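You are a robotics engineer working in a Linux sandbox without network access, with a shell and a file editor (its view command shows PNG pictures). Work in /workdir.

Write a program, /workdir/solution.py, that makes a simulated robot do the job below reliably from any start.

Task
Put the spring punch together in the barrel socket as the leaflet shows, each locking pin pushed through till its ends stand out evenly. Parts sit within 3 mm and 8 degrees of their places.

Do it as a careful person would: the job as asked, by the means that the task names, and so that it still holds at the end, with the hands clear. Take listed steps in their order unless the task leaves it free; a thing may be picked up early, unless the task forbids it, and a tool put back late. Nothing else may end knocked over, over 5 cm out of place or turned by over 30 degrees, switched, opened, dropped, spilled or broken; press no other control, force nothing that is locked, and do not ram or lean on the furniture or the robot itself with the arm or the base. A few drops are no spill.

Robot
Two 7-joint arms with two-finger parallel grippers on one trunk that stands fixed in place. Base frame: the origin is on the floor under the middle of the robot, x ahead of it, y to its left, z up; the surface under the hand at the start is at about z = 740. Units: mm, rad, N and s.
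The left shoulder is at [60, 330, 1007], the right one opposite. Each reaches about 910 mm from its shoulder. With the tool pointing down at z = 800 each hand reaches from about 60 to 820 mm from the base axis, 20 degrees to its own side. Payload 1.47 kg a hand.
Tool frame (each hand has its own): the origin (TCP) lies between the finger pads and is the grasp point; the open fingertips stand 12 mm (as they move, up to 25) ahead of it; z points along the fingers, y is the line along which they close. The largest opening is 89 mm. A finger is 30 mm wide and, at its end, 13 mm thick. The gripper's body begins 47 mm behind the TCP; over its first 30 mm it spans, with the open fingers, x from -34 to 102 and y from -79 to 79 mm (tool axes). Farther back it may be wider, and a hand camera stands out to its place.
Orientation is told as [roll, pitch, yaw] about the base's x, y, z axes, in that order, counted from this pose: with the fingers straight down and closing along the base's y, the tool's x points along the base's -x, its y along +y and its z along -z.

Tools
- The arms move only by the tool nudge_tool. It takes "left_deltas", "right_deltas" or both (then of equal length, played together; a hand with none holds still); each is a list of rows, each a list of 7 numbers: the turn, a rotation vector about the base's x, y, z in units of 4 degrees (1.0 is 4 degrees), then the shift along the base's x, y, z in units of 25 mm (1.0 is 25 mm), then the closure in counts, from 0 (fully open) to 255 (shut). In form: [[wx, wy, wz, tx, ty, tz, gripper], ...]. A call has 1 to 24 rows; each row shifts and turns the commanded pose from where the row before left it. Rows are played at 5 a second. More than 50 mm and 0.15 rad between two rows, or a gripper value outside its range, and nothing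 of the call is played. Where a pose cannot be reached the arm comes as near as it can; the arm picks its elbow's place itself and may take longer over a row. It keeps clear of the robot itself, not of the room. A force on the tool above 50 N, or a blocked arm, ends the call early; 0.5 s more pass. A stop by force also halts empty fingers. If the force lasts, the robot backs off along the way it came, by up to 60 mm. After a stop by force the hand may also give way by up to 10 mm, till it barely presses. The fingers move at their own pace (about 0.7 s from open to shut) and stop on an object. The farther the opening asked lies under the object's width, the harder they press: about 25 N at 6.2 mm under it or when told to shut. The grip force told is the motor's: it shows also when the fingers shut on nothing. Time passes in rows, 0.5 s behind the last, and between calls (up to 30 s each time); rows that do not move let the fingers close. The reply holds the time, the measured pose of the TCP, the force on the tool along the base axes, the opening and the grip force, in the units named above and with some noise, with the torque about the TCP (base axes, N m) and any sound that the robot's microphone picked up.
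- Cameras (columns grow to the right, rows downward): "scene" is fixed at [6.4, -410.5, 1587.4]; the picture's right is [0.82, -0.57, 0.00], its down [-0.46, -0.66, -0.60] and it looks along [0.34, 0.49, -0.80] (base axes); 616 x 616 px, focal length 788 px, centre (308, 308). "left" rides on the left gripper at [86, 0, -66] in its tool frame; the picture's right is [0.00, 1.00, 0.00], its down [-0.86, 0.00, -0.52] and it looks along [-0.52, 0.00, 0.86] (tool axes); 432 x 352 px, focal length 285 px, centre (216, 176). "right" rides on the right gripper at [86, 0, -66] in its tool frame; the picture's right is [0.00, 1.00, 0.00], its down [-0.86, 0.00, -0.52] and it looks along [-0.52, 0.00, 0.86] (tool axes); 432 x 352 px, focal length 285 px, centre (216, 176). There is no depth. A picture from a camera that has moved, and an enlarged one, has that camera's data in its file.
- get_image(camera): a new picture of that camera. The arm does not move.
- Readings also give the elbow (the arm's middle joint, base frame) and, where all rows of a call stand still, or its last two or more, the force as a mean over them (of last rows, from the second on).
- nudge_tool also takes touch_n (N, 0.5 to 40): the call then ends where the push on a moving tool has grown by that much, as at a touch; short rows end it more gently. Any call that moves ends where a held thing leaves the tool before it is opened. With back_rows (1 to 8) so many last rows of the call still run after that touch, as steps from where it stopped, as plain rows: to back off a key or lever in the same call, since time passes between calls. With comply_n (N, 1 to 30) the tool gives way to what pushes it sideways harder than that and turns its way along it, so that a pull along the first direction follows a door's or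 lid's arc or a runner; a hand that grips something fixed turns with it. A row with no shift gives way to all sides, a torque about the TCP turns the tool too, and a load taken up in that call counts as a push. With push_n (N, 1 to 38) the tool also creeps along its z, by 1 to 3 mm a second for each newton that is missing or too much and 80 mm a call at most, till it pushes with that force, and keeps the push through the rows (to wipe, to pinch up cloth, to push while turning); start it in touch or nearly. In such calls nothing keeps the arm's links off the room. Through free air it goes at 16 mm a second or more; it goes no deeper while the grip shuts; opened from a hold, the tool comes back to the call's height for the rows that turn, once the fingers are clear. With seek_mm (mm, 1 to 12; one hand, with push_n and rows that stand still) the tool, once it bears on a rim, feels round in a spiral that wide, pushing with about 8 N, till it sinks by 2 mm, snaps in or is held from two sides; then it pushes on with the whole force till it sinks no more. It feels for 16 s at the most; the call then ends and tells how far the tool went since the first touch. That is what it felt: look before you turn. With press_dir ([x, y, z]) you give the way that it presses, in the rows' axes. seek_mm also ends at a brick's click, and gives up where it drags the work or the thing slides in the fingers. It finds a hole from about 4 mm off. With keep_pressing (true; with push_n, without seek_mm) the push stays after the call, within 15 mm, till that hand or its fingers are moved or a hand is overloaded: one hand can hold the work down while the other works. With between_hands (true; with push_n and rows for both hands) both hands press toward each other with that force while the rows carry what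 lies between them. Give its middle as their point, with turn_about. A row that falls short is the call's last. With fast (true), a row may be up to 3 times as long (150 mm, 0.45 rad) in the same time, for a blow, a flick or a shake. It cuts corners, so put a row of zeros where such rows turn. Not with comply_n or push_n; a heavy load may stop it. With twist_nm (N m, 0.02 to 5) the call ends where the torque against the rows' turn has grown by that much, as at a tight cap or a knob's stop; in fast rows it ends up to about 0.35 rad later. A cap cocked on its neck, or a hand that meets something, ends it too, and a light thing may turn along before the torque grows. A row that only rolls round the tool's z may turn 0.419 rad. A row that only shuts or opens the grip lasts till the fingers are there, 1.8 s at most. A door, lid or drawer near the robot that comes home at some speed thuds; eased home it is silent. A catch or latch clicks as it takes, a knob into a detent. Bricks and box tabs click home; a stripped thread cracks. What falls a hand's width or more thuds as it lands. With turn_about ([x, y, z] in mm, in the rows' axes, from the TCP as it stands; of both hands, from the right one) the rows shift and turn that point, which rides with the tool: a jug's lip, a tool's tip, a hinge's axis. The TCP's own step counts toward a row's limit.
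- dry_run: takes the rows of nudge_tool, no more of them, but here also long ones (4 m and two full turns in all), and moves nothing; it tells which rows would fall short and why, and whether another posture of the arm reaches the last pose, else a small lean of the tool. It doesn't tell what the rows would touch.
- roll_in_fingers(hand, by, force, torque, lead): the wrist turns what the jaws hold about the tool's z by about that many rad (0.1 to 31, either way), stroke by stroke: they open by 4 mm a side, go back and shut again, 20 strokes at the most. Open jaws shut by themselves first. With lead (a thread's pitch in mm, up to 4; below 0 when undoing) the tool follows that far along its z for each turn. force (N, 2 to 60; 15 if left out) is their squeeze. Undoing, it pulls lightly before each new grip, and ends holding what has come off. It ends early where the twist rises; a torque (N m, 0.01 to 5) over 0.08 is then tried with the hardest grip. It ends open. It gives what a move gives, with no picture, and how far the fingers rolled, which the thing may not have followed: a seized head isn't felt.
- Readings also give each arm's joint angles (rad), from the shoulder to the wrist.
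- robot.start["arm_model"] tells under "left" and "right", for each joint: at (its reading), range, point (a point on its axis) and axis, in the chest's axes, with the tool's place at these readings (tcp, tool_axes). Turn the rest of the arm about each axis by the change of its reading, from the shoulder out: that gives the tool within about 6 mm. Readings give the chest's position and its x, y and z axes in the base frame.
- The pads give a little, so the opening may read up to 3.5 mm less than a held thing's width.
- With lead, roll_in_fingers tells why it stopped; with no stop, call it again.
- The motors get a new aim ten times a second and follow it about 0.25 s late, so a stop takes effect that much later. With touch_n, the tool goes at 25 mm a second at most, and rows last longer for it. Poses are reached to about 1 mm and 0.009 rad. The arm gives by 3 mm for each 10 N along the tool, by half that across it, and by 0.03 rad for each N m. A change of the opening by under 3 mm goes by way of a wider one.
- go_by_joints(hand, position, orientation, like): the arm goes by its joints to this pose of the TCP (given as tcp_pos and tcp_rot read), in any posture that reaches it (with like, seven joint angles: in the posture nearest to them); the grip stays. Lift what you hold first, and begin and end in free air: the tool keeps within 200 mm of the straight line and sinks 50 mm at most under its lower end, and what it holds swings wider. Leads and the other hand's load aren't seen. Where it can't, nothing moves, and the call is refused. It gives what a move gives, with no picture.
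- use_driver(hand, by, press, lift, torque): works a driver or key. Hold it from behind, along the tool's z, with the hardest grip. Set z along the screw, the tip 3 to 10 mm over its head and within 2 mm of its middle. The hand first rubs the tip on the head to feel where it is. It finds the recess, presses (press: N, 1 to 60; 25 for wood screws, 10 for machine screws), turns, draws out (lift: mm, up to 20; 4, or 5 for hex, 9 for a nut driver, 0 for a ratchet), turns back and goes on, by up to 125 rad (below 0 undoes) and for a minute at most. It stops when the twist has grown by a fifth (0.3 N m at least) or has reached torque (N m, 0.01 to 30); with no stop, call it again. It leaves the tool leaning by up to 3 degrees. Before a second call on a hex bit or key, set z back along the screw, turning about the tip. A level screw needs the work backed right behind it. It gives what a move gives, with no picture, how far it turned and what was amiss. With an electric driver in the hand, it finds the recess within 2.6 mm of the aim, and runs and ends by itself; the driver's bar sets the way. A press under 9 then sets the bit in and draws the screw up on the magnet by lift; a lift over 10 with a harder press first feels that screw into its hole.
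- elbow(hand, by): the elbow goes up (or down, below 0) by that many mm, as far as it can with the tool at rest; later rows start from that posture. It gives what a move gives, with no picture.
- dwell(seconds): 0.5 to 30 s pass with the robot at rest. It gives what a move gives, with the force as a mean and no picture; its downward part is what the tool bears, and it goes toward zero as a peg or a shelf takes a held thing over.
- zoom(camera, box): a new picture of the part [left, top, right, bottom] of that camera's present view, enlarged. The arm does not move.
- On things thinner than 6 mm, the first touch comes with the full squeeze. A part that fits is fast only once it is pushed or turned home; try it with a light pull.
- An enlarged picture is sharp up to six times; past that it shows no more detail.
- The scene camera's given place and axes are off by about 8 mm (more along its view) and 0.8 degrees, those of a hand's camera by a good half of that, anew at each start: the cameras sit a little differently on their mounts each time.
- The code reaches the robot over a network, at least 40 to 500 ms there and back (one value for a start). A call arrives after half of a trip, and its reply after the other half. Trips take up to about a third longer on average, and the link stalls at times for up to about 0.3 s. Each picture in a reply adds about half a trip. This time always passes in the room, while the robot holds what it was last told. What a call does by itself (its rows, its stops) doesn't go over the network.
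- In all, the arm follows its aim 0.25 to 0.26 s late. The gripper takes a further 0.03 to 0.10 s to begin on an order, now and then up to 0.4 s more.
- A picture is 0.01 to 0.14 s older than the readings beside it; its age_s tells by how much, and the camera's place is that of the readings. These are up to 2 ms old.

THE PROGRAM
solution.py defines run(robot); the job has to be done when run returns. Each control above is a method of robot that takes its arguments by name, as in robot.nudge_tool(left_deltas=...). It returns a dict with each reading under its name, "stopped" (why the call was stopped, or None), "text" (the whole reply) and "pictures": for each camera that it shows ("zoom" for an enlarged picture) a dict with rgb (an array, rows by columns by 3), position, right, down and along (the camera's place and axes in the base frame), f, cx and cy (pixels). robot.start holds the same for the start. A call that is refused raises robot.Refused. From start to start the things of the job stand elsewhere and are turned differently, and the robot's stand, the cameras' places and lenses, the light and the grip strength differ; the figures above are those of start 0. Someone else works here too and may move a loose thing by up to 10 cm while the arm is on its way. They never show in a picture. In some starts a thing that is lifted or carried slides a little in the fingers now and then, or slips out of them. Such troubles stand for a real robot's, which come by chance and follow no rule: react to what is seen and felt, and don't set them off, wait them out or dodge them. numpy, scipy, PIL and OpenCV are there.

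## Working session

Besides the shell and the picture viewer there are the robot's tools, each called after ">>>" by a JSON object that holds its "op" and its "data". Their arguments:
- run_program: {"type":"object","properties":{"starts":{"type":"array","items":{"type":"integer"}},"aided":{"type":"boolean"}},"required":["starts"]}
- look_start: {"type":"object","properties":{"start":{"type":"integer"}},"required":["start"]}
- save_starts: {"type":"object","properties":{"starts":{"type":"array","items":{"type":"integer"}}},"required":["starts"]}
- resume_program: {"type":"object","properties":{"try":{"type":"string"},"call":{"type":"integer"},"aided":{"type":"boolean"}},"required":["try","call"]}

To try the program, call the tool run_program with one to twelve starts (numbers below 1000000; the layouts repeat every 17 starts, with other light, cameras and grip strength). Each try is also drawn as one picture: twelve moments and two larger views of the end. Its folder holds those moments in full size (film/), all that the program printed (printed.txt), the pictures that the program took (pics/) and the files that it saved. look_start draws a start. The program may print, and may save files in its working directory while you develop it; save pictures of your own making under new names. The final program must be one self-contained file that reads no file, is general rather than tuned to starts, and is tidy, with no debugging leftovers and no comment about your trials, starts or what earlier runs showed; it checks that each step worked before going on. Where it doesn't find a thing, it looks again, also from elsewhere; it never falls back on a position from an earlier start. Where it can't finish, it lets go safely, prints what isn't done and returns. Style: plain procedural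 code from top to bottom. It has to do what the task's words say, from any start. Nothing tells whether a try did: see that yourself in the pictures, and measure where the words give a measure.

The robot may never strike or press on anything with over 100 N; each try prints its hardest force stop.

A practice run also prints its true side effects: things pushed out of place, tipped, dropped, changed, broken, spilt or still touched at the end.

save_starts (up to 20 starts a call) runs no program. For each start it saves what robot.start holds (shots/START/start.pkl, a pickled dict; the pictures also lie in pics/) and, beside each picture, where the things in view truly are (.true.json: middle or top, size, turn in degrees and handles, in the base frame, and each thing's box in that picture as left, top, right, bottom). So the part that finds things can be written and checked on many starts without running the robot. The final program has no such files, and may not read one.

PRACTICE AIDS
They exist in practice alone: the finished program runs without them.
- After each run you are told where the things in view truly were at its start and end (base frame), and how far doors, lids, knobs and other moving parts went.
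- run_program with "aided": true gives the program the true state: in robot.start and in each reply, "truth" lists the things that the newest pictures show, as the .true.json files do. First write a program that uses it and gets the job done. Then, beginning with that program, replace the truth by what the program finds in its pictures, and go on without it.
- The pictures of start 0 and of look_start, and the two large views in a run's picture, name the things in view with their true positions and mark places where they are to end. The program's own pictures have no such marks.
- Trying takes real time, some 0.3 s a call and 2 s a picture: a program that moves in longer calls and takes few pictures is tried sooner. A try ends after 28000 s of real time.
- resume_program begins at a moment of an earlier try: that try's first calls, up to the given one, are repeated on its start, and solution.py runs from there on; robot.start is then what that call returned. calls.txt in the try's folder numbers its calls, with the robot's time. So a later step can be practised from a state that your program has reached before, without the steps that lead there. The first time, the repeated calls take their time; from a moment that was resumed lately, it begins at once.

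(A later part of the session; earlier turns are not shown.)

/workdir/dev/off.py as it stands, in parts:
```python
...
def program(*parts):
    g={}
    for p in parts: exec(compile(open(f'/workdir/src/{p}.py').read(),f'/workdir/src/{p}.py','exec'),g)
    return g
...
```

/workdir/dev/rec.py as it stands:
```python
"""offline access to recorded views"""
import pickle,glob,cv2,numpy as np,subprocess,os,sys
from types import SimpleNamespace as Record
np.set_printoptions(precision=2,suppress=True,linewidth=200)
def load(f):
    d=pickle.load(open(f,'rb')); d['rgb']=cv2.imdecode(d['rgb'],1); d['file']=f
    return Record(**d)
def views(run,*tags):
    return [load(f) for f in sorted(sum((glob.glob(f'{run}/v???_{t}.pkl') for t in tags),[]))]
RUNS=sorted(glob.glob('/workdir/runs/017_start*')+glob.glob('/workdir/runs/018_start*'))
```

View /workdir/pics/where.png

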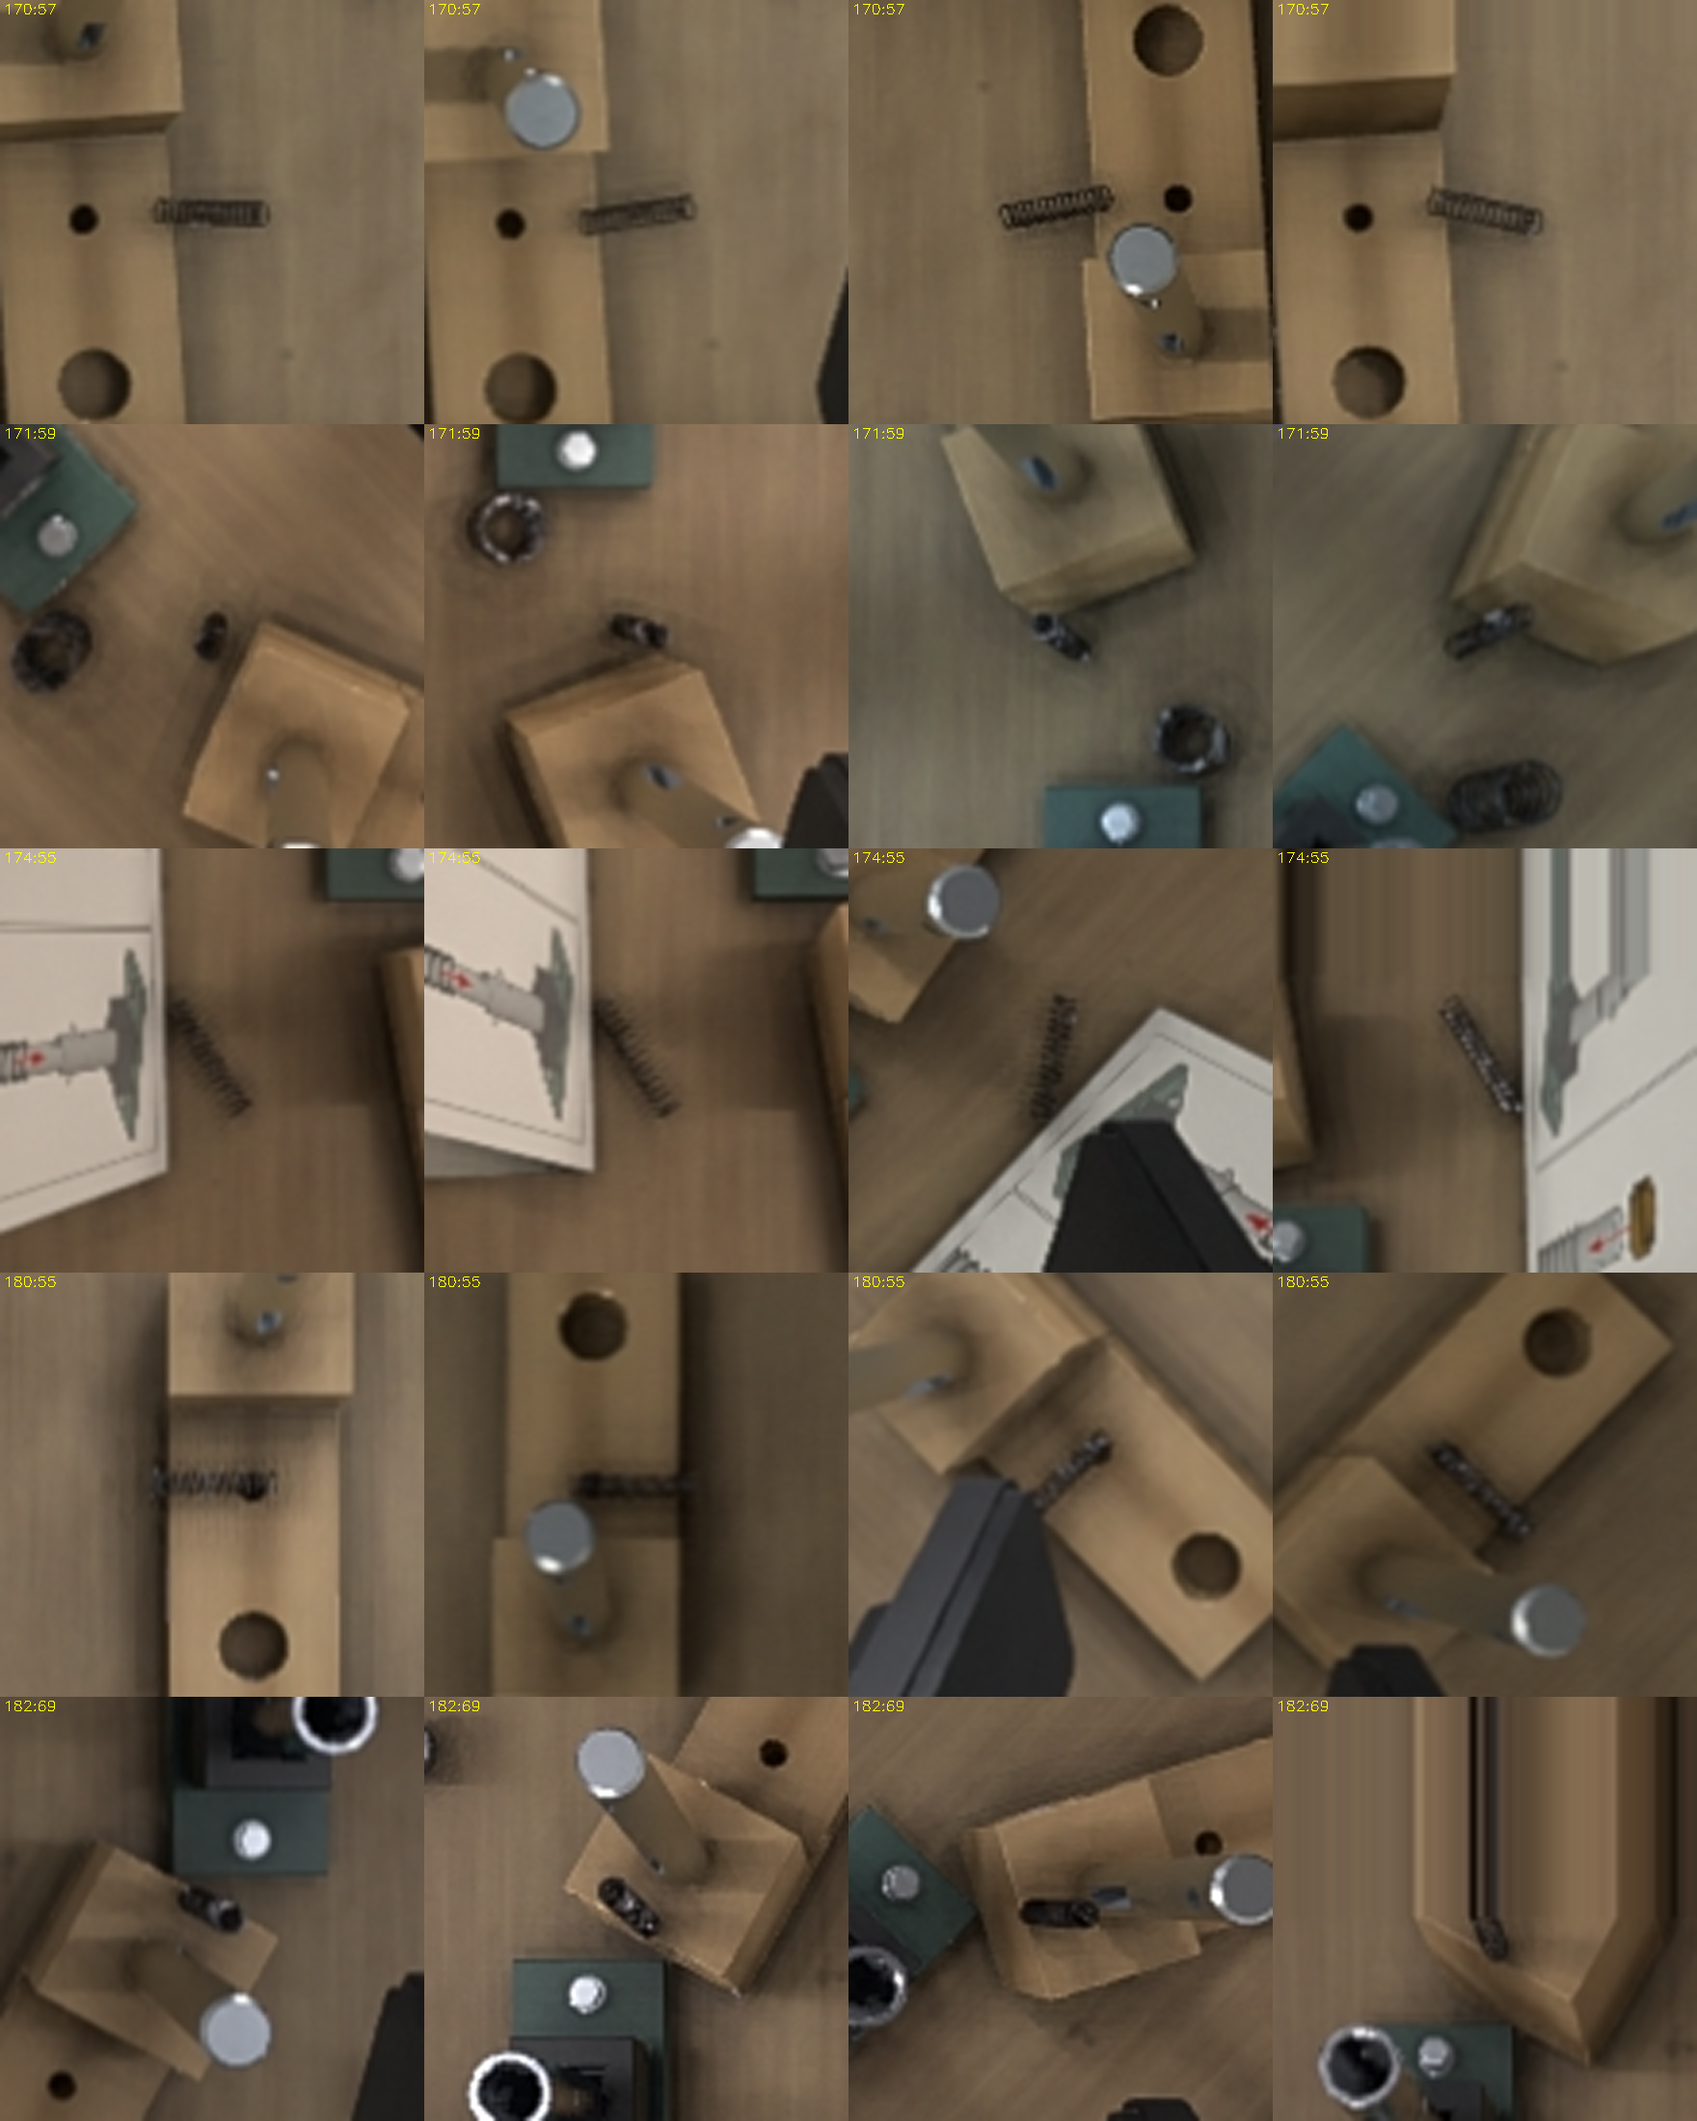

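```bash
cd /workdir && for s in 173 175 176 177 178 179 184; do echo "#### $s"; grep -v "touch\|calibrate" runs/023_start$s/log.txt | cut -c1-175 | grep -v "stock done\|in place False\|bore light\|==\|sag\|lower_in" | awk '/DROP/{f=1} f' | awk '!/stock/ || /NONE/ || /err \[ *-?[0-9][0-9]+\./ || /err \[[^]]* -?[0-9][0-9]+\./' | head -48; done
```

```text
#### 173
[207 t322 v43]    DROP return spring [393.8  42.4 883.7]
[208 t324 v43] SETBACK dropped on purpose: return spring | play < travel < go_before < fit_upright < do_step
[267 t413 v59]    examine return spring at [376.   39.4 760.9] err [ 1.   0.4 -0.1] tilt 89/90 yaw err -179.5 0.27
[277 t429 v60]    last look left return spring at [375.5  37.1 760.9] err [ 0.5 -1.9 -0.1] tilt 89/90 yaw err -178.5 0.32
[287 t441 v60]    picked left return spring [-0.8  0.  33.9] [-40.3   0.  -40.7] yaw -173 w 9.4
[308 t469 v61]   in place True return spring at [ 317.2 -109.7  778. ] err [0.2 1.3 0. ] tilt 0/0 0.27 [0.27] off axis [0. 0. 0.]
[317 t482 v64]    examine plunger at [401.2 -16.9 816. ] err [-0.8 -0.9  0. ] tilt 0/0 bore err -4.2 0.65
[327 t498 v65]    last look right plunger at [401.2 -17.1 816. ] err [-0.8 -1.1  0. ] tilt 0/0 bore err -4.2 0.81
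[341 t513 v67]    picked right plunger [ 0.6  0.  60.3] [ -0.2   0.  -57.3] yaw -90 w 18.5
[342 t514 v67]    DROP plunger [350.5 -71.8 907.4]
[343 t516 v67] SETBACK dropped on purpose: plunger | play < travel < go_before < fit_upright < do_step
[399 t584 v82]    stock outer spring at [ 456.4 -152.5  767.2] err [260.4  46.5  15.2] tilt 3/90 0.08
[408 t617 v85]    examine plunger at [ 435.3 -106.9  749. ] err [-0.7  1.1  0. ] tilt 90/90 yaw err 0.5 0.48
[408 t617 v85]    examine plunger at [ 435.3 -106.9  749. ] err [-0.7  1.1  0. ] tilt 90/90 yaw err 0.5 0.48
[417 t630 v86]    last look right plunger at [ 435.6 -107.3  749. ] err [-0.4  0.7  0. ] tilt 90/90 yaw err -0.6 0.27
[426 t641 v86]    picked right plunger [-21.6   0.   12.6] [51.7  0.  24.7] yaw 111 w 18.6
[432 t655 v86]    set down plunger [517.1 100.3 749. ]
[442 t667 v89]    examine plunger at [517.1 107.3 749. ] err [-0.9 -0.7  0. ] tilt 90/90 yaw err -1.1 0.45
[452 t684 v90]    last look left plunger at [517.1 107.7 749. ] err [-0.9 -0.3  0. ] tilt 90/90 yaw err -0.6 0.4
[461 t694 v90]    picked left plunger [ 9.8  0.  32.9] [-47.4   0.  -32.2] yaw -0 w 18.4
[490 t736 v93]   in place True plunger at [ 316.3 -108.8  828. ] err [-0.7  1.2  0. ] tilt 0/0 bore err 1.1 0.82 [0.02] off axis [-0.7  0.5  0. ]
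[503 t753 v93]    twisted -41
[514 t774 v96]   in place True plunger at [ 316.2 -110.   828. ] err [0.2 0.  0. ] tilt 0/0 bore err -1.1 0.73 [0.01] off axis [-0.8 -0.6  0. ]
[523 t789 v99]    examine pin at [248.1 -54.6 743. ] err [0.1 0.4 0. ] tilt 90/0 yaw err -1.3 0.72
[535 t808 v102]    examine pin at [ 276.8 -370.7  743. ] err [-0.2 -0.7  0. ] tilt 90/0 yaw err -0.5 0.61
[545 t824 v103]    last look left pin at [248.1 -54.  743. ] err [0.1 1.  0. ] tilt 90/0 yaw err -0.8 0.53
[553 t834 v103]    picked left pin [27.9  0.  23. ] [57.3  0.   0. ] yaw 78 w 6.0
[592 t887 v105]   in place True pin at [ 317. -110.  822.] err [-0. -1.  0.] tilt 90/56 yaw err 0.5 0.61 [0.56] off axis [-0.  -0.6  0. ]
[601 t899 v108]    examine FAILED outer spring at [ 456.4 -152.5  767.2] err [260.4  46.5  15.2] tilt 3/90 [0.0] 0.0
[601 t899 v108] SETBACK the outer spring is not where it seemed to be | examine < take < fit_upright < do_step
[656 t965 v123]    stock outer spring NONE None
[698 t1032 v135]    stock outer spring NONE None
[698 t1032 v135] SETBACK the outer spring is not to be seen | take < fit_upright < do_step
[753 t1122 v150]    stock outer spring NONE None
[795 t1194 v162]    stock outer spring NONE None
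[795 t1194 v162] SETBACK the outer spring is not to be seen | take < fit_upright < do_step
[850 t1296 v177]    stock outer spring NONE None
[892 t1360 v189]    stock collar at [388.6 102.  755.3] err [145.6  59.   11.3] tilt 7/0 0.68
[892 t1360 v189]    stock outer spring at [ 350.2 -280.   749.8] err [154.2 -81.   -2.2] tilt 86/90 yaw err -86.7 0.08
[901 t1402 v192]    examine FAILED outer spring at [ 350.2 -280.   749.8] err [154.2 -81.   -2.2] tilt 86/90 yaw err -86.7 [0.01] 0.0
[901 t1402 v192] SETBACK the outer spring is not where it seemed to be | examine < take < fit_upright < do_step
[956 t1469 v207]    stock outer spring NONE None
[998 t1530 v219]    stock outer spring NONE None
[998 t1530 v219] SETBACK the outer spring is not to be seen | take < fit_upright < do_step
[1024 t1593 v225]    STOP stopped in row 5 (left hand): the arm was blocked (upper arm on something outside); the commanded pose is now 
[1024 t1596 v225] SETBACK stopped in row 5 (left hand): the arm was blocked (upper arm on something outside); the commanded pose is now the measured one | play < play < travel
[1079 t1662 v240]    stock outer spring NONE None
[1121 t1728 v252]    stock outer spring NONE None
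#### 175
[344 t479 v68]    DROP return spring [429.9  75.6 933.8]
[345 t481 v68] SETBACK dropped on purpose: return spring | play < travel < go_before < fit_upright < do_step
[395 t541 v81]    stock return spring at [313.1 -70.4 778. ] err [ -27.9 -179.4   33. ] tilt 0/90 0.37
[404 t569 v84]    examine FAILED return spring at [313.1 -70.4 778. ] err [ -27.9 -179.4   33. ] tilt 0/90 [0.0] 0.61
[404 t569 v84] SETBACK the return spring is not where it seemed to be | examine < take < fit_upright < do_step
[453 t625 v97]    stock return spring at [ 312.8 -147.9  778. ] err [ -28.2 -256.9   33. ] tilt 0/90 0.36
[462 t659 v100]    examine FAILED return spring at [ 312.8 -147.9  778. ] err [ -28.2 -256.9   33. ] tilt 0/90 [0.0] 0.61
[462 t659 v100] SETBACK the return spring is not where it seemed to be | examine < take < fit_upright < do_step
[522 t761 v116]    examine return spring at [341.5 109.3 745. ] err [0.5 0.3 0. ] tilt 90/90 yaw err 0.3 0.34
[531 t772 v117]    last look right return spring at [341.7 109.  745. ] err [0.7 0.  0. ] tilt 90/90 yaw err 0.5 0.25
[543 t784 v117]    picked right return spring [ 1.7  0.  31.9] [-47.2   0.  -32.5] yaw 160 w 9.3
[564 t812 v118]   in place True return spring at [ 317.  -109.8  778. ] err [-0.  -0.8  0. ] tilt 0/180 0.34 [0.34] off axis [0. 0. 0.]
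[573 t826 v121]    examine plunger at [408.7  21.9 816. ] err [-0.3 -0.1  0. ] tilt 0/0 bore err -1.1 0.76
[583 t844 v122]    last look left plunger at [408.7  22.6 816. ] err [-0.3  0.6  0. ] tilt 0/0 bore err -1.1 0.88
[597 t859 v124]    picked left plunger [-1.7  0.  58.8] [ -0.1   0.  -57.3] yaw 75 w 18.8
[598 t860 v124]    DROP plunger [378.6 -19.7 890.3]
[599 t862 v124] SETBACK dropped on purpose: plunger | play < travel < go_before < fit_upright < do_step
[664 t956 v142]    examine plunger at [406.7  21.6 816. ] err [-0.3 -0.4  0. ] tilt 0/0 bore err 0.9 0.8
[674 t970 v143]    last look left plunger at [406.3  22.3 816. ] err [-0.7  0.3  0. ] tilt 0/0 bore err 0.9 0.88
[686 t983 v145]    picked left plunger [ 0.2  0.  59.4] [  0.3   0.  -57.3] yaw 75 w 18.7
[725 t1030 v149]   in place True plunger at [ 316.8 -109.2  828. ] err [-0.2  0.8  0. ] tilt 0/0 bore err 0.0 0.84 [0.02] off axis [0.1 0.2 0. ]
[734 t1040 v152]    examine pin at [336.2 161.3 743. ] err [0.2 0.3 0. ] tilt 90/146 yaw err -1.8 0.76
[746 t1060 v155]    examine pin at [ 259.5 -370.5  743. ] err [-0.5 -0.5  0. ] tilt 90/0 yaw err 0.3 0.59
[756 t1076 v156]    last look left pin at [336.1 160.7 743. ] err [ 0.1 -0.3  0. ] tilt 90/146 yaw err -1.1 0.55
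[768 t1088 v156]    picked left pin [29.1  0.  22.3] [57.3  0.  -0.1] yaw 135 w 6.2
[814 t1145 v158]   in place True pin at [ 316.8 -108.3  822. ] err [-0.2 -0.3  0. ] tilt 90/169 yaw err -0.4 0.59 [0.52] off axis [0.  1.1 0. ]
[823 t1158 v161]    examine outer spring at [315.8  19.6 759. ] err [ 0.8 -0.4  0. ] tilt 0/0 0.53
[832 t1168 v162]    last look left outer spring at [315.7  20.1 759. ] err [0.7 0.1 0. ] tilt 0/0 0.58
[840 t1178 v162]    picked left outer spring [-0.2  0.  14.1] [ -0.2   0.  -57.3] yaw 150 w 23.5
[841 t1178 v162]    NOTE heard: thud
[841 t1180 v162]    DROP outer spring [314.3  21.  943.2]
[842 t1182 v162] SETBACK dropped on purpose: outer spring | play < travel < go_before < fit_upright < do_step
[907 t1276 v180]    examine outer spring at [363.6  58.1 759. ] err [-0.4  0.1  0. ] tilt 0/180 0.34
[916 t1291 v181]    last look right outer spring at [364.8  57.  759. ] err [ 0.8 -1.   0. ] tilt 0/180 0.28
[920 t1295 v182]    last look right outer spring at [363.6  58.2 759. ] err [-0.4  0.2  0. ] tilt 0/180 0.19
[924 t1299 v183]    last look right outer spring at [364.1  58.  759. ] err [ 0.1 -0.   0. ] tilt 0/180 0.28
[934 t1312 v183]    picked right outer spring [ 5.8  0.  16.2] [ 29.8   0.  -48.9] yaw 165 w 23.3
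[964 t1351 v186]   in place True outer spring at [ 316.7 -109.3  854. ] err [-0.3 -0.3  0. ] tilt 0/180 0.31 [0.31] off axis [0. 0. 0.]
[974 t1366 v189]    examine collar at [ 457.  -110.5  744. ] err [0.  0.5 0. ] tilt 0/0 0.97
[983 t1377 v190]    last look right collar at [ 456.2 -110.8  744. ] err [-0.8  0.2  0. ] tilt 0/0 0.92
[990 t1385 v190]    picked right collar [-0.6  0.  21.3] [  0.    0.  -57.3] yaw -30 w 26.2
[1022 t1425 v193]   in place True collar at [ 316.8 -109.2  877. ] err [-0.2  0.8  0. ] tilt 0/0 0.64 [0.64] off axis [0. 0. 0.]
[1031 t1439 v196]    examine pin at [ 259.3 -370.4  743. ] err [-0.7 -0.4  0. ] tilt 90/0 yaw err 0.3 0.6
[1031 t1439 v196]    examine pin at [ 259.3 -370.4  743. ] err [-0.7 -0.4  0. ] tilt 90/0 yaw err 0.3 0.6
[1040 t1452 v197]    last look right pin at [ 259.5 -369.8  743. ] err [-0.5  0.2  0. ] tilt 90/0 yaw err -0.1 0.67
[1048 t1461 v197]    picked right pin [-25.8   0.   17.4] [51.7  0.  24.7] yaw 33 w 6.0
[1056 t1476 v197]    set down pin [ 457.2 -110.6  743. ]
[1066 t1488 v200]    examine pin at [ 457.4 -110.8  743. ] err [ 0.4 -0.8  0. ] tilt 90/11 yaw err -0.7 0.65
#### 176
[266 t496 v53]    DROP return spring [319.5  17.8 933.9]
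[267 t498 v53] SETBACK dropped on purpose: return spring | play < travel < go_before < fit_upright < do_step
[326 t610 v69]    examine return spring at [327.2  59.8 764. ] err [-0.8  0.8  0. ] tilt 0/0 0.37
[336 t629 v70]    last look left return spring at [327.2  58.6 764. ] err [-0.8 -0.4  0. ] tilt 0/0 0.56
[343 t642 v70]    picked left return spring [-1.5  0.  34.1] [ -0.1   0.  -57.3] yaw 90 w 9.4
[365 t675 v71]   in place True return spring at [317.2 -10.  778. ] err [-0.8 -0.   0. ] tilt 0/0 0.37 [0.37] off axis [0. 0. 0.]
[374 t689 v74]    examine plunger at [344.6 157.  816. ] err [-0.4  0.   0. ] tilt 0/0 bore err 1.0 0.75
[383 t703 v75]    last look left plunger at [344.3 156.7 816. ] err [-0.7 -0.3  0. ] tilt 0/0 bore err 1.0 0.79
[397 t722 v77]    picked left plunger [ 0.8  0.  59.2] [ -0.3   0.  -57.3] yaw 90 w 18.5
[398 t725 v77]    DROP plunger [321.5  17.3 920.1]
[399 t725 v77]    NOTE heard: thud
[399 t727 v77] SETBACK dropped on purpose: plunger | play < travel < go_before < fit_upright < do_step
[455 t816 v92]    stock plunger NONE None
[497 t897 v104]    stock plunger NONE None
[497 t897 v104] SETBACK the plunger is not to be seen | take < fit_upright < do_step
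[552 t1012 v119]    stock plunger NONE None
[594 t1095 v131]    stock plunger NONE None
[594 t1095 v131] SETBACK the plunger is not to be seen | take < fit_upright < do_step
[650 t1218 v146]    stock plunger NONE None
[692 t1300 v158]    stock plunger NONE None
[692 t1300 v158] SETBACK the plunger is not to be seen | take < fit_upright < do_step
[747 t1416 v173]    stock plunger NONE None
[789 t1500 v185]    stock plunger NONE None
[789 t1500 v185] SETBACK the plunger is not to be seen | take < fit_upright < do_step
[815 t1579 v191]    STOP stopped in row 5 (left hand): the arm was blocked (upper arm on something outside); the commanded pose is now 
[815 t1581 v191] SETBACK stopped in row 5 (left hand): the arm was blocked (upper arm on something outside); the commanded pose is now the measured one | play < play < travel 
[871 t1676 v206]    stock plunger NONE None
[913 t1764 v218]    stock plunger NONE None
[913 t1764 v218] SETBACK the plunger is not to be seen | take < fit_upright < do_step
[968 t1881 v233]    stock plunger NONE None
[1010 t1969 v245]    stock plunger at [ 192.1 -102.   770.6] err [ -24.9 -166.   715.6] tilt 73/90 yaw err -31.8 0.15
[1019 t2016 v248]    examine FAILED plunger at [ 192.1 -102.   770.6] err [ -24.9 -166.   715.6] tilt 73/90 yaw err -31.8 [0.0] 0.03
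[1019 t2016 v248] SETBACK the plunger is not where it seemed to be | examine < take < fit_upright < do_step
[1022 t2023 v248] end cpu 482
#### 177
[159 t279 v37]    DROP barrel [288.7  -6.5 828.4]
[160 t281 v37] SETBACK dropped on purpose: barrel | play < travel < go_before < fit_upright < do_step
[225 t386 v55]    examine barrel at [271.9  23.4 782.5] err [-0.1  0.4  0.5] tilt 0/0 bore err -1.0 0.87
[234 t398 v56]    last look right barrel at [272.8  21.9 782.5] err [ 0.8 -1.1  0.5] tilt 0/0 bore err -1.0 0.93
[250 t417 v58]    picked right barrel [ 1.  0. 32.] [ -0.2   0.  -57.3] yaw -45 w 24.7
[312 t493 v62]   in place True barrel at [316.9 -60.5 792.5] err [-0.1 -0.5  0.5] tilt 0/0 bore err -0.4 0.92 [0.0] off axis [-0.2 -0.1  0. ]
[324 t511 v66]    examine return spring at [365.2 164.1 768. ] err [-0.8  0.1  0. ] tilt 0/0 0.64
[334 t526 v67]    last look left return spring at [365.1 163.6 768. ] err [-0.9 -0.4  0. ] tilt 0/0 0.56
[341 t537 v67]    picked left return spring [-5.6  0.  33.4] [ 30.    0.  -48.8] yaw 75 w 9.8
[342 t538 v67]    DROP return spring [364.2 163.9 908.6]
[343 t541 v67] SETBACK dropped on purpose: return spring | play < travel < go_before < fit_upright < do_step
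[393 t610 v80]    stock return spring at [ 311.1 -102.5  778. ] err [   8.1 -228.5   33. ] tilt 0/90 0.51
[402 t642 v83]    examine FAILED return spring at [ 311.1 -102.5  778. ] err [   8.1 -228.5   33. ] tilt 0/90 [0.0] 0.56
[402 t642 v83] SETBACK the return spring is not where it seemed to be | examine < take < fit_upright < do_step
[451 t707 v96]    stock return spring at [313.2 -15.8 778. ] err [  10.2 -141.8   33. ] tilt 0/90 0.72
[460 t737 v99]    examine FAILED return spring at [313.2 -15.8 778. ] err [  10.2 -141.8   33. ] tilt 0/90 [0.0] 0.56
[460 t737 v99] SETBACK the return spring is not where it seemed to be | examine < take < fit_upright < do_step
[509 t808 v112]    stock return spring at [ 310.9 -102.   767.1] err [   7.9 -228.    22.1] tilt 11/90 0.70
[518 t844 v115]    examine FAILED return spring at [ 310.9 -102.   767.1] err [   7.9 -228.    22.1] tilt 11/90 [0.01] 0.56
[518 t844 v115] SETBACK the return spring is not where it seemed to be | examine < take < fit_upright < do_step
[567 t910 v128]    stock return spring at [ 312.2 -101.2  778. ] err [   9.2 -227.2   33. ] tilt 0/90 0.62
[576 t951 v131]    examine FAILED return spring at [ 312.2 -101.2  778. ] err [   9.2 -227.2   33. ] tilt 0/90 [0.0] 0.56
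[576 t951 v131] SETBACK the return spring is not where it seemed to be | examine < take < fit_upright < do_step
[625 t1017 v144]    stock return spring at [313.6 -16.5 761.2] err [  10.6 -142.5   16.2] tilt 6/90 0.70
[634 t1047 v147]    examine FAILED return spring at [313.6 -16.5 761.2] err [  10.6 -142.5   16.2] tilt 6/90 [0.0] 0.56
[634 t1047 v147] SETBACK the return spring is not where it seemed to be | examine < take < fit_upright < do_step
[683 t1111 v160]    stock return spring at [325.3 -99.7 772. ] err [  22.3 -225.7   27. ] tilt 0/90 0.47
[692 t1153 v163]    examine FAILED return spring at [325.3 -99.7 772. ] err [  22.3 -225.7   27. ] tilt 0/90 [0.0] 0.56
[692 t1153 v163] SETBACK the return spring is not where it seemed to be | examine < take < fit_upright < do_step
[741 t1217 v176]    stock return spring at [314.1 -16.2 768.9] err [  11.1 -142.2   23.9] tilt 3/90 0.67
[750 t1254 v179]    examine FAILED return spring at [314.1 -16.2 768.9] err [  11.1 -142.2   23.9] tilt 3/90 [0.0] 0.56
[750 t1254 v179] SETBACK the return spring is not where it seemed to be | examine < take < fit_upright < do_step
[753 t1260 v179] end cpu 227
#### 178
[184 t275 v42]    DROP return spring [362.1 110.7 880.9]
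[185 t277 v42] SETBACK dropped on purpose: return spring | play < travel < go_before < fit_upright < do_step
[235 t339 v55]    stock return spring at [400.1 106.8 764. ] err [10.1 -1.2  3. ] tilt 0/90 0.21
[244 t371 v58]    examine FAILED return spring at [400.1 106.8 764. ] err [10.1 -1.2  3. ] tilt 0/90 [0.0] 0.58
[244 t371 v58] SETBACK the return spring is not where it seemed to be | examine < take < fit_upright < do_step
[293 t434 v71]    stock return spring at [312.9 -70.5 778. ] err [ -77.1 -178.5   17. ] tilt 0/90 0.48
[302 t463 v74]    examine FAILED return spring at [312.9 -70.5 778. ] err [ -77.1 -178.5   17. ] tilt 0/90 [0.0] 0.58
[302 t463 v74] SETBACK the return spring is not where it seemed to be | examine < take < fit_upright < do_step
[351 t521 v87]    stock return spring at [ 314.9 -147.7  778. ] err [ -75.1 -255.7   17. ] tilt 0/90 0.24
[360 t548 v90]    examine FAILED return spring at [ 314.9 -147.7  778. ] err [ -75.1 -255.7   17. ] tilt 0/90 [0.0] 0.58
[360 t548 v90] SETBACK the return spring is not where it seemed to be | examine < take < fit_upright < do_step
[418 t646 v106]    examine return spring at [390.6 108.8 761.4] err [0.6 0.8 0.4] tilt 88/90 yaw err -177.6 0.22
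[428 t660 v107]    last look left return spring at [390.5 110.4 761.4] err [0.5 2.4 0.4] tilt 88/90 yaw err -176.8 0.26
[436 t670 v107]    picked left return spring [-3.9  0.  35.1] [-31.2   0.  -48.1] yaw 1 w 9.3
[455 t697 v108]   in place True return spring at [ 317.4 -109.9  778. ] err [0.4 0.1 0. ] tilt 0/0 0.22 [0.22] off axis [0. 0. 0.]
[464 t708 v111]    examine plunger at [361.  52. 816.] err [-0.  0.  0.] tilt 0/0 bore err 1.6 0.76
[474 t722 v112]    last look right plunger at [361.3  51.7 816. ] err [ 0.3 -0.3  0. ] tilt 0/0 bore err 1.6 0.89
[486 t735 v114]    picked right plunger [ 0.5  0.  59.5] [ -0.1   0.  -57.3] yaw -90 w 18.3
[487 t736 v114]    DROP plunger [347.2  -1.  892.5]
[488 t738 v114] SETBACK dropped on purpose: plunger | play < travel < go_before < fit_upright < do_step
[544 t806 v129]    stock plunger at [387.8  -3.2 755.4] err [  6.8   5.8 -21.6] tilt 87/115 yaw err -7.6 0.34
[553 t836 v132]    examine FAILED plunger at [387.8  -3.2 755.4] err [  6.8   5.8 -21.6] tilt 87/115 yaw err -7.6 [0.0] 0.01
[553 t836 v132] SETBACK the plunger is not where it seemed to be | examine < take < fit_upright < do_step
[617 t933 v150]    examine plunger at [381.   -6.7 778.9] err [0.  2.3 1.9] tilt 66/115 yaw err 1.0 0.47
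[626 t945 v151]    last look right plunger at [380.7  -7.1 778.9] err [-0.3  1.9  1.9] tilt 66/115 yaw err 0.8 0.56
[634 t955 v151]    picked right plunger [13.   0.  23.5] [-56.3   0.  -10.6] yaw -73 w 18.4
[670 t1003 v154]   in place True plunger at [ 317.2 -109.7  828. ] err [0.2 0.3 0. ] tilt 0/0 bore err -0.9 0.69 [0.0] off axis [-0.2 -0.2  0. ]
[692 t1028 v154]    twisted 60
[702 t1041 v157]   in place True plunger at [ 316.9 -109.5  828. ] err [-0.1  0.5  0. ] tilt 0/0 bore err 0.5 0.72 [0.0] off axis [-0.6  0.1  0. ]
[711 t1053 v160]    examine pin at [278.   74.2 743. ] err [-1.   0.2  0. ] tilt 90/0 yaw err 0.6 0.58
[720 t1068 v163]    examine pin at [ 233.2 -102.1  743. ] err [ 0.2 -1.1  0. ] tilt 90/0 yaw err 0.4 0.59
[730 t1083 v164]    last look left pin at [278.6  75.  743. ] err [-0.4  1.   0. ] tilt 90/0 yaw err 0.2 0.54
[736 t1090 v164] SETBACK the fingers came down on something at the pin | pick_up < take < fit_pin < do_step
[801 t1197 v181]    examine pin at [278.7  73.7 743. ] err [-0.3 -0.3  0. ] tilt 90/0 yaw err 0.6 0.62
[810 t1213 v184]    examine pin at [ 233.6 -101.8  743. ] err [ 0.6 -0.8  0. ] tilt 90/0 yaw err 0.6 0.64
[820 t1229 v185]    last look left pin at [278.6  75.  743. ] err [-0.4  1.   0. ] tilt 90/0 yaw err -0.0 0.54
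[828 t1239 v185]    picked left pin [28.2  0.  22.6] [57.3  0.  -0.1] yaw 68 w 5.9
[862 t1287 v187]   in place True pin at [ 317.4 -110.2  822. ] err [ 0.4 -0.2  0. ] tilt 90/56 yaw err 0.1 0.64 [0.54] off axis [ 0.  -0.6  0. ]
[871 t1299 v190]    examine outer spring at [ 373.6 -180.7  759. ] err [-0.4  0.3  0. ] tilt 0/0 0.53
[881 t1318 v191]    last look right outer spring at [ 373.3 -181.   759. ] err [-0.7 -0.   0. ] tilt 0/0 0.46
[893 t1332 v191]    picked right outer spring [-1.8  0.  14.3] [  0.6   0.  -57.3] yaw 180 w 24.0
[930 t1376 v194]   in place True outer spring at [ 317.3 -109.5  854. ] err [0.3 0.5 0. ] tilt 0/0 0.25 [0.25] off axis [0. 0. 0.]
[939 t1391 v197]    examine collar at [ 319.4 -190.4  744. ] err [-0.6 -1.4  0. ] tilt 0/0 0.89
[948 t1403 v198]    last look right collar at [ 319.5 -190.1  744. ] err [-0.5 -1.1  0. ] tilt 0/0 0.93
[953 t1410 v198]    picked right collar [-0.5  0.  21.5] [  0.    0.  -57.3] yaw 90 w 25.0
[954 t1410 v198]    NOTE heard: thud
[954 t1413 v198]    DROP collar [ 319.  -169.7  928.3]
[955 t1415 v198] SETBACK dropped on purpose: collar | play < travel < go_before < fit_upright < do_step
#### 179
[192 t281 v44]    DROP return spring [332.9  -9.7 935.7]
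[193 t283 v44] SETBACK dropped on purpose: return spring | play < travel < go_before < fit_upright < do_step
[243 t342 v57]    stock return spring at [311.6 -65.4 778. ] err [ -51.4 -112.4   17. ] tilt 0/90 0.30
[255 t374 v60]    examine FAILED return spring at [311.6 -65.4 778. ] err [ -51.4 -112.4   17. ] tilt 0/90 [0.0] 0.54
[255 t374 v60] SETBACK the return spring is not where it seemed to be | examine < take < fit_upright < do_step
[313 t466 v76]    examine return spring at [363.1  47.5 758.8] err [ 0.1  0.5 -2.2] tilt 89/90 yaw err -178.6 0.18
[313 t466 v76] SETBACK no way to take the return spring | move_aside < take < fit_upright < do_step
[373 t565 v92]    examine return spring at [363.2  46.4 759.9] err [ 0.2 -0.6 -1.1] tilt 87/90 yaw err 179.0 0.26
[373 t565 v92]    examine return spring at [363.2  46.4 759.9] err [ 0.2 -0.6 -1.1] tilt 87/90 yaw err 179.0 0.26
[383 t582 v93]    last look left return spring at [364.1  45.8 759.9] err [ 1.1 -1.2 -1.1] tilt 87/90 yaw err 179.8 0.32
[391 t592 v93]    picked left return spring [-13.    0.   22.1] [37.7  0.  43.2] yaw 22 w 9.1
[397 t602 v93]    set down return spring [427.1 191.2 745. ]
[407 t614 v96]    examine return spring at [427.7 190.  745. ] err [ 0.7 -0.   0. ] tilt 90/90 yaw err 0.5 0.3
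[416 t626 v97]    last look left return spring at [428.2 189.3 745. ] err [ 1.2 -0.7  0. ] tilt 90/90 yaw err 1.1 0.28
[424 t636 v97]    picked left return spring [-0.4  0.  33.4] [-39.9   0.  -41.1] yaw -134 w 9.4
[443 t669 v98]   in place True return spring at [ 317.2 -109.6  778. ] err [-0.8  0.4  0. ] tilt 0/180 0.3 [0.3] off axis [0. 0. 0.]
[452 t681 v101]    examine plunger at [340.7 -18.4 816. ] err [-0.3 -0.4  0. ] tilt 0/0 bore err -0.4 0.74
[462 t696 v102]    last look right plunger at [340.9 -17.9 816. ] err [-0.1  0.1  0. ] tilt 0/0 bore err -0.4 0.88
[476 t711 v104]    picked right plunger [-0.4  0.  59.5] [ -0.    0.  -57.3] yaw -90 w 18.5
[477 t711 v104]    NOTE heard: thud
[477 t713 v104]    DROP plunger [323.2 -87.2 916.5]
[478 t715 v104] SETBACK dropped on purpose: plunger | play < travel < go_before < fit_upright < do_step
[545 t825 v122]    examine plunger at [ 495.3 -167.6  749. ] err [0.3 1.4 0. ] tilt 90/90 yaw err 0.3 0.48
[554 t838 v123]    last look right plunger at [ 495.8 -167.8  749. ] err [0.8 1.2 0. ] tilt 90/90 yaw err 0.8 0.49
[565 t851 v123]    picked right plunger [ 3.1  0.  35.3] [-33.6   0.  -46.4] yaw -108 w 18.4
[566 t851 v123]    STOP stopped in row 17 (right hand): the held thing left the tool; the commanded pose is now the measured one
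[566 t851 v123]    NOTE heard: thud
[566 t855 v123] SETBACK the plunger slipped out of the fingers | play < play < travel < go_before < fit_upright < do_step
[632 t953 v141]    examine plunger at [ 415.  -109.2  749. ] err [0.  0.8 0. ] tilt 90/90 yaw err 179.9 0.53
[641 t966 v142]    last look right plunger at [ 416.1 -109.5  749. ] err [1.1 0.5 0. ] tilt 90/90 yaw err -179.4 0.49
[650 t976 v142]    picked right plunger [ 4.2  0.  34.2] [-39.6   0.  -41.4] yaw -107 w 18.4
[701 t1039 v145]   in place True plunger at [ 316.8 -109.6  828. ] err [-0.2  0.4  0. ] tilt 0/0 bore err -0.1 0.71 [0.02] off axis [-0.5 -0.2  0. ]
[716 t1058 v145]    twisted 76
[726 t1070 v148]   in place True plunger at [ 317.  -109.6  828. ] err [-1.   0.4  0. ] tilt 0/0 bore err 0.8 0.83 [0.01] off axis [-0.3 -0.2  0. ]
[735 t1084 v151]    examine pin at [ 411.7 -304.3  743. ] err [ 0.7 -0.3  0. ] tilt 90/0 yaw err 0.3 0.59
[744 t1096 v154]    examine pin at [ 221.5 -154.6  743. ] err [-0.5  0.4  0. ] tilt 90/0 yaw err -0.0 0.68
[754 t1112 v155]    last look left pin at [ 220.6 -155.1  743. ] err [-1.4 -0.1  0. ] tilt 90/0 yaw err -0.3 0.6
[769 t1127 v155]    picked left pin [27.1  0.  22.6] [57.3  0.  -0. ] yaw 140 w 6.0
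[770 t1127 v155]    NOTE heard: thud
[770 t1130 v155]    DROP pin [ 216.6 -155.5  932.2]
[771 t1130 v155]    NOTE heard: thud
[771 t1132 v155] SETBACK dropped on purpose: pin | play < travel < go_before < fit_pin < do_step
[825 t1200 v169]    stock pin at [ 286.4 -250.6  751. ] err [-124.6   53.4    8. ] tilt 90/0 yaw err -49.3 0.08
[834 t1230 v172]    examine pin at [ 411.1 -303.7  743. ] err [0.1 0.3 0. ] tilt 90/0 yaw err 0.4 0.61
[843 t1242 v175]    examine FAILED pin at [ 286.4 -250.6  751. ] err [-124.6   53.4    8. ] tilt 90/0 yaw err -49.3 [0.07] 0.0
[843 t1242 v175] SETBACK the pin is not where it seemed to be | examine < take < fit_pin < do_step
[896 t1310 v189]    stock pin NONE None
[909 t1344 v192]    STOP stopped in row 5 (left hand): the arm was blocked; the commanded pose is now the measured one
#### 184
[285 t472 v58]    DROP return spring [584.   64.3 933.2]
[286 t475 v58] SETBACK dropped on purpose: return spring | play < travel < go_before < fit_upright < do_step
[343 t582 v74]    examine return spring at [605.9  94.8 764. ] err [-0.1  0.8  0. ] tilt 0/0 0.2
[355 t605 v75]    last look left return spring at [607.   94.3 764. ] err [1.  0.3 0. ] tilt 0/0 0.4
[359 t611 v76]    last look left return spring at [607.1  94.6 764. ] err [1.1 0.6 0. ] tilt 0/0 0.38
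[368 t625 v76]    picked left return spring [-0.9  0.  35.6] [  0.1   0.  -57.3] yaw -135 w 9.7
[397 t664 v77]   in place True return spring at [567.3  39.9 778. ] err [ 0.3 -0.1  0. ] tilt 0/0 0.2 [0.2] off axis [0. 0. 0.]
[407 t684 v80]    examine plunger at [654.4 121.6 816. ] err [-0.6 -0.4  0. ] tilt 0/0 bore err -0.9 0.82
[416 t698 v81]    last look left plunger at [654.9 122.4 816. ] err [-0.1  0.4  0. ] tilt 0/0 bore err -0.9 0.86
[437 t723 v83]    picked left plunger [ 2.4  0.  61. ] [ -0.1   0.  -57.3] yaw -105 w 18.2
[438 t724 v83]    DROP plunger [620.2  88.8 895.8]
[439 t727 v83] SETBACK dropped on purpose: plunger | play < travel < go_before < fit_upright < do_step
[507 t873 v101]    examine plunger at [653.5 122.1 816. ] err [-0.5  0.1  0. ] tilt 0/0 bore err -0.2 0.81
[516 t886 v102]    last look left plunger at [652.8 121.1 816. ] err [-1.2 -0.9  0. ] tilt 0/0 bore err -0.2 0.83
[530 t904 v104]    picked left plunger [-0.4  0.  57.9] [ -0.    0.  -57.3] yaw 60 w 18.2
[567 t963 v108]   in place True plunger at [566.8  40.6 828. ] err [-0.2  0.6  0. ] tilt 0/0 bore err -0.8 0.74 [0.02] off axis [-0.7  0.5  0. ]
[579 t984 v111]    examine pin at [683.6 -79.2 743. ] err [ 0.6 -0.2  0. ] tilt 90/0 yaw err -0.5 0.64
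[589 t1001 v114]    examine pin at [548.  165.5 743. ] err [-1.   0.5  0. ] tilt 90/0 yaw err -0.1 0.73
[599 t1019 v115]    last look left pin at [547.9 166.  743. ] err [-1.1  1.   0. ] tilt 90/0 yaw err -0.0 0.46
[609 t1033 v115]    picked left pin [27.2  0.  22.2] [57.3  0.   0.3] yaw 41 w 6.0
[671 t1119 v117]   in place True pin at [567.5  39.1 822. ] err [0.5 0.1 0. ] tilt 90/56 yaw err 0.6 0.73 [0.55] off axis [-0. -1.  0.]
[680 t1136 v120]    examine outer spring at [495.3  43.8 759. ] err [ 0.3 -0.2  0. ] tilt 0/0 0.57
[689 t1149 v121]    last look left outer spring at [496.4  43.8 759. ] err [ 1.4 -0.2  0. ] tilt 0/0 0.58
[699 t1163 v121]    picked left outer spring [ 1.1  0.  14. ] [ -0.1   0.  -57.3] yaw -150 w 24.0
[700 t1163 v121]    NOTE heard: thud
[700 t1166 v121]    DROP outer spring [495.8  44.4 942.9]
[701 t1166 v121]    NOTE heard: thud
[701 t1168 v121] SETBACK dropped on purpose: outer spring | play < travel < go_before < fit_upright < do_step
[754 t1246 v136]    stock outer spring NONE None
[796 t1328 v148]    stock outer spring NONE None
[796 t1328 v148] SETBACK the outer spring is not to be seen | take < fit_upright < do_step
[848 t1434 v163]    stock outer spring NONE None
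[890 t1509 v175]    stock outer spring NONE None
[890 t1509 v175] SETBACK the outer spring is not to be seen | take < fit_upright < do_step
[942 t1611 v190]    stock outer spring NONE None
[984 t1684 v202]    stock outer spring NONE None
[984 t1684 v202] SETBACK the outer spring is not to be seen | take < fit_upright < do_step
[1036 t1780 v217]    stock outer spring NONE None
[1078 t1855 v229]    stock outer spring at [ 599.2 -130.7  750.2] err [ 792.2 -220.7  738.2] tilt 89/90 yaw err 75.6 0.08
[1087 t1896 v232]    examine FAILED outer spring at [ 599.2 -130.7  750.2] err [ 792.2 -220.7  738.2] tilt 89/90 yaw err 75.6 [0.0] 0.58
[1087 t1896 v232] SETBACK the outer spring is not where it seemed to be | examine < take < fit_upright < do_step
[1139 t1972 v247]    stock outer spring NONE None
[1181 t2050 v259]    stock outer spring NONE None
[1181 t2050 v259] SETBACK the outer spring is not to be seen | take < fit_upright < do_step
[1233 t2153 v274]    stock outer spring NONE None
[1275 t2233 v286]    stock outer spring NONE None
[1275 t2233 v286] SETBACK the outer spring is not to be seen | take < fit_upright < do_step
[1328 t2344 v301]    stock outer spring NONE None
```

```bash
cd /workdir && sed -n '462,468p' runs/023_start170/calls.txt | cut -c1-400; ls runs/023_start170 | grep -v "^v\|^cell"; ./py - <<'E'
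from off import *
g=program(*'a_head b_motion c_cam d_fit d_stock'.split()); cell=g['cell']
for run,c in (('023_start170',467),('023_start171',548),('023_start176',815),('023_start179',909)):
    d=pickle.load(open(f'runs/{run}/cell_{c}.pkl','rb')); print(run,d['overviews'],d['socket'],d['attempt'])
    for h in ('left','right'): print('  ',h,d['aim'][h][0],np.degrees(g['yaw_and_tilt'](d['aim'][h][1])[0]))
    for v in [v for v in views('runs/'+run,'overview') if c-22<v.call<c]: print('    ',v.call,v.hand,v.tcp,np.degrees(g['yaw_and_tilt'](v.tool)[0]).round())
E
```

```text
462 739.5 s dwell
463 739.7 s get_image
464 742.0 s nudge_tool
465 743.1 s dwell
466 743.3 s get_image
467 745.2 s nudge_tool
468 746.8 s dwell
calls.txt
film
film.png
log.txt
pics
printed.txt
solution.py
023_start170 6 [317.06  -9.96 740.  ] 5
   left [ 262.38   48.81 1055.5 ] 137.66382810897102
   right [ 339.77 -561.21 1084.85] -91.50675022048064
     460 left [ 464.98  342.49 1058.87] 90.0
     463 left [ 465.12  201.18 1057.32] 90.0
     466 left [ 436.47   48.55 1057.39] 138.0
023_start171 6 [ 316.85 -110.02  740.  ] 5
   left [ 273.43  -51.04 1058.62] 137.3609020604402
   right [ 340.16 -560.72 1085.43] -91.47441434610656
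     541 left [ 465.64  240.88 1059.75] 90.0
     544 left [ 436.49   88.87 1059.36] 137.0
     547 left [ 436.14  -52.91 1060.7 ] 137.0
023_start176 11 [317.4  -10.01 740.  ] 5
   left [ 259.08   34.62 1056.44] 137.50118183434748
   right [ 340.12 -561.33 1085.6 ] -92.03379369728319
     808 left [ 453.22  328.67 1058.9 ] 90.0
     811 left [ 453.88  189.02 1058.62] 90.0
     814 left [ 424.4    35.6  1058.37] 138.0
023_start179 9 [ 317.16 -109.8   740.  ] 2
   left [ 279.12  -22.36 1058.32] 137.82693776015964
   right [ 340.39 -559.34 1085.73] -91.85217123531247
     890 right [ 259.63 -159.52 1057.33] -46.0
     893 right [ 232.12 -311.8  1057.26] -90.0
     896 right [ 230.37 -450.96 1056.5 ] -90.0
     902 left [ 473.68  269.44 1059.91] 90.0
     905 left [ 471.03  129.41 1060.44] 90.0
     908 left [ 441.49  -23.04 1059.86] 138.0
```

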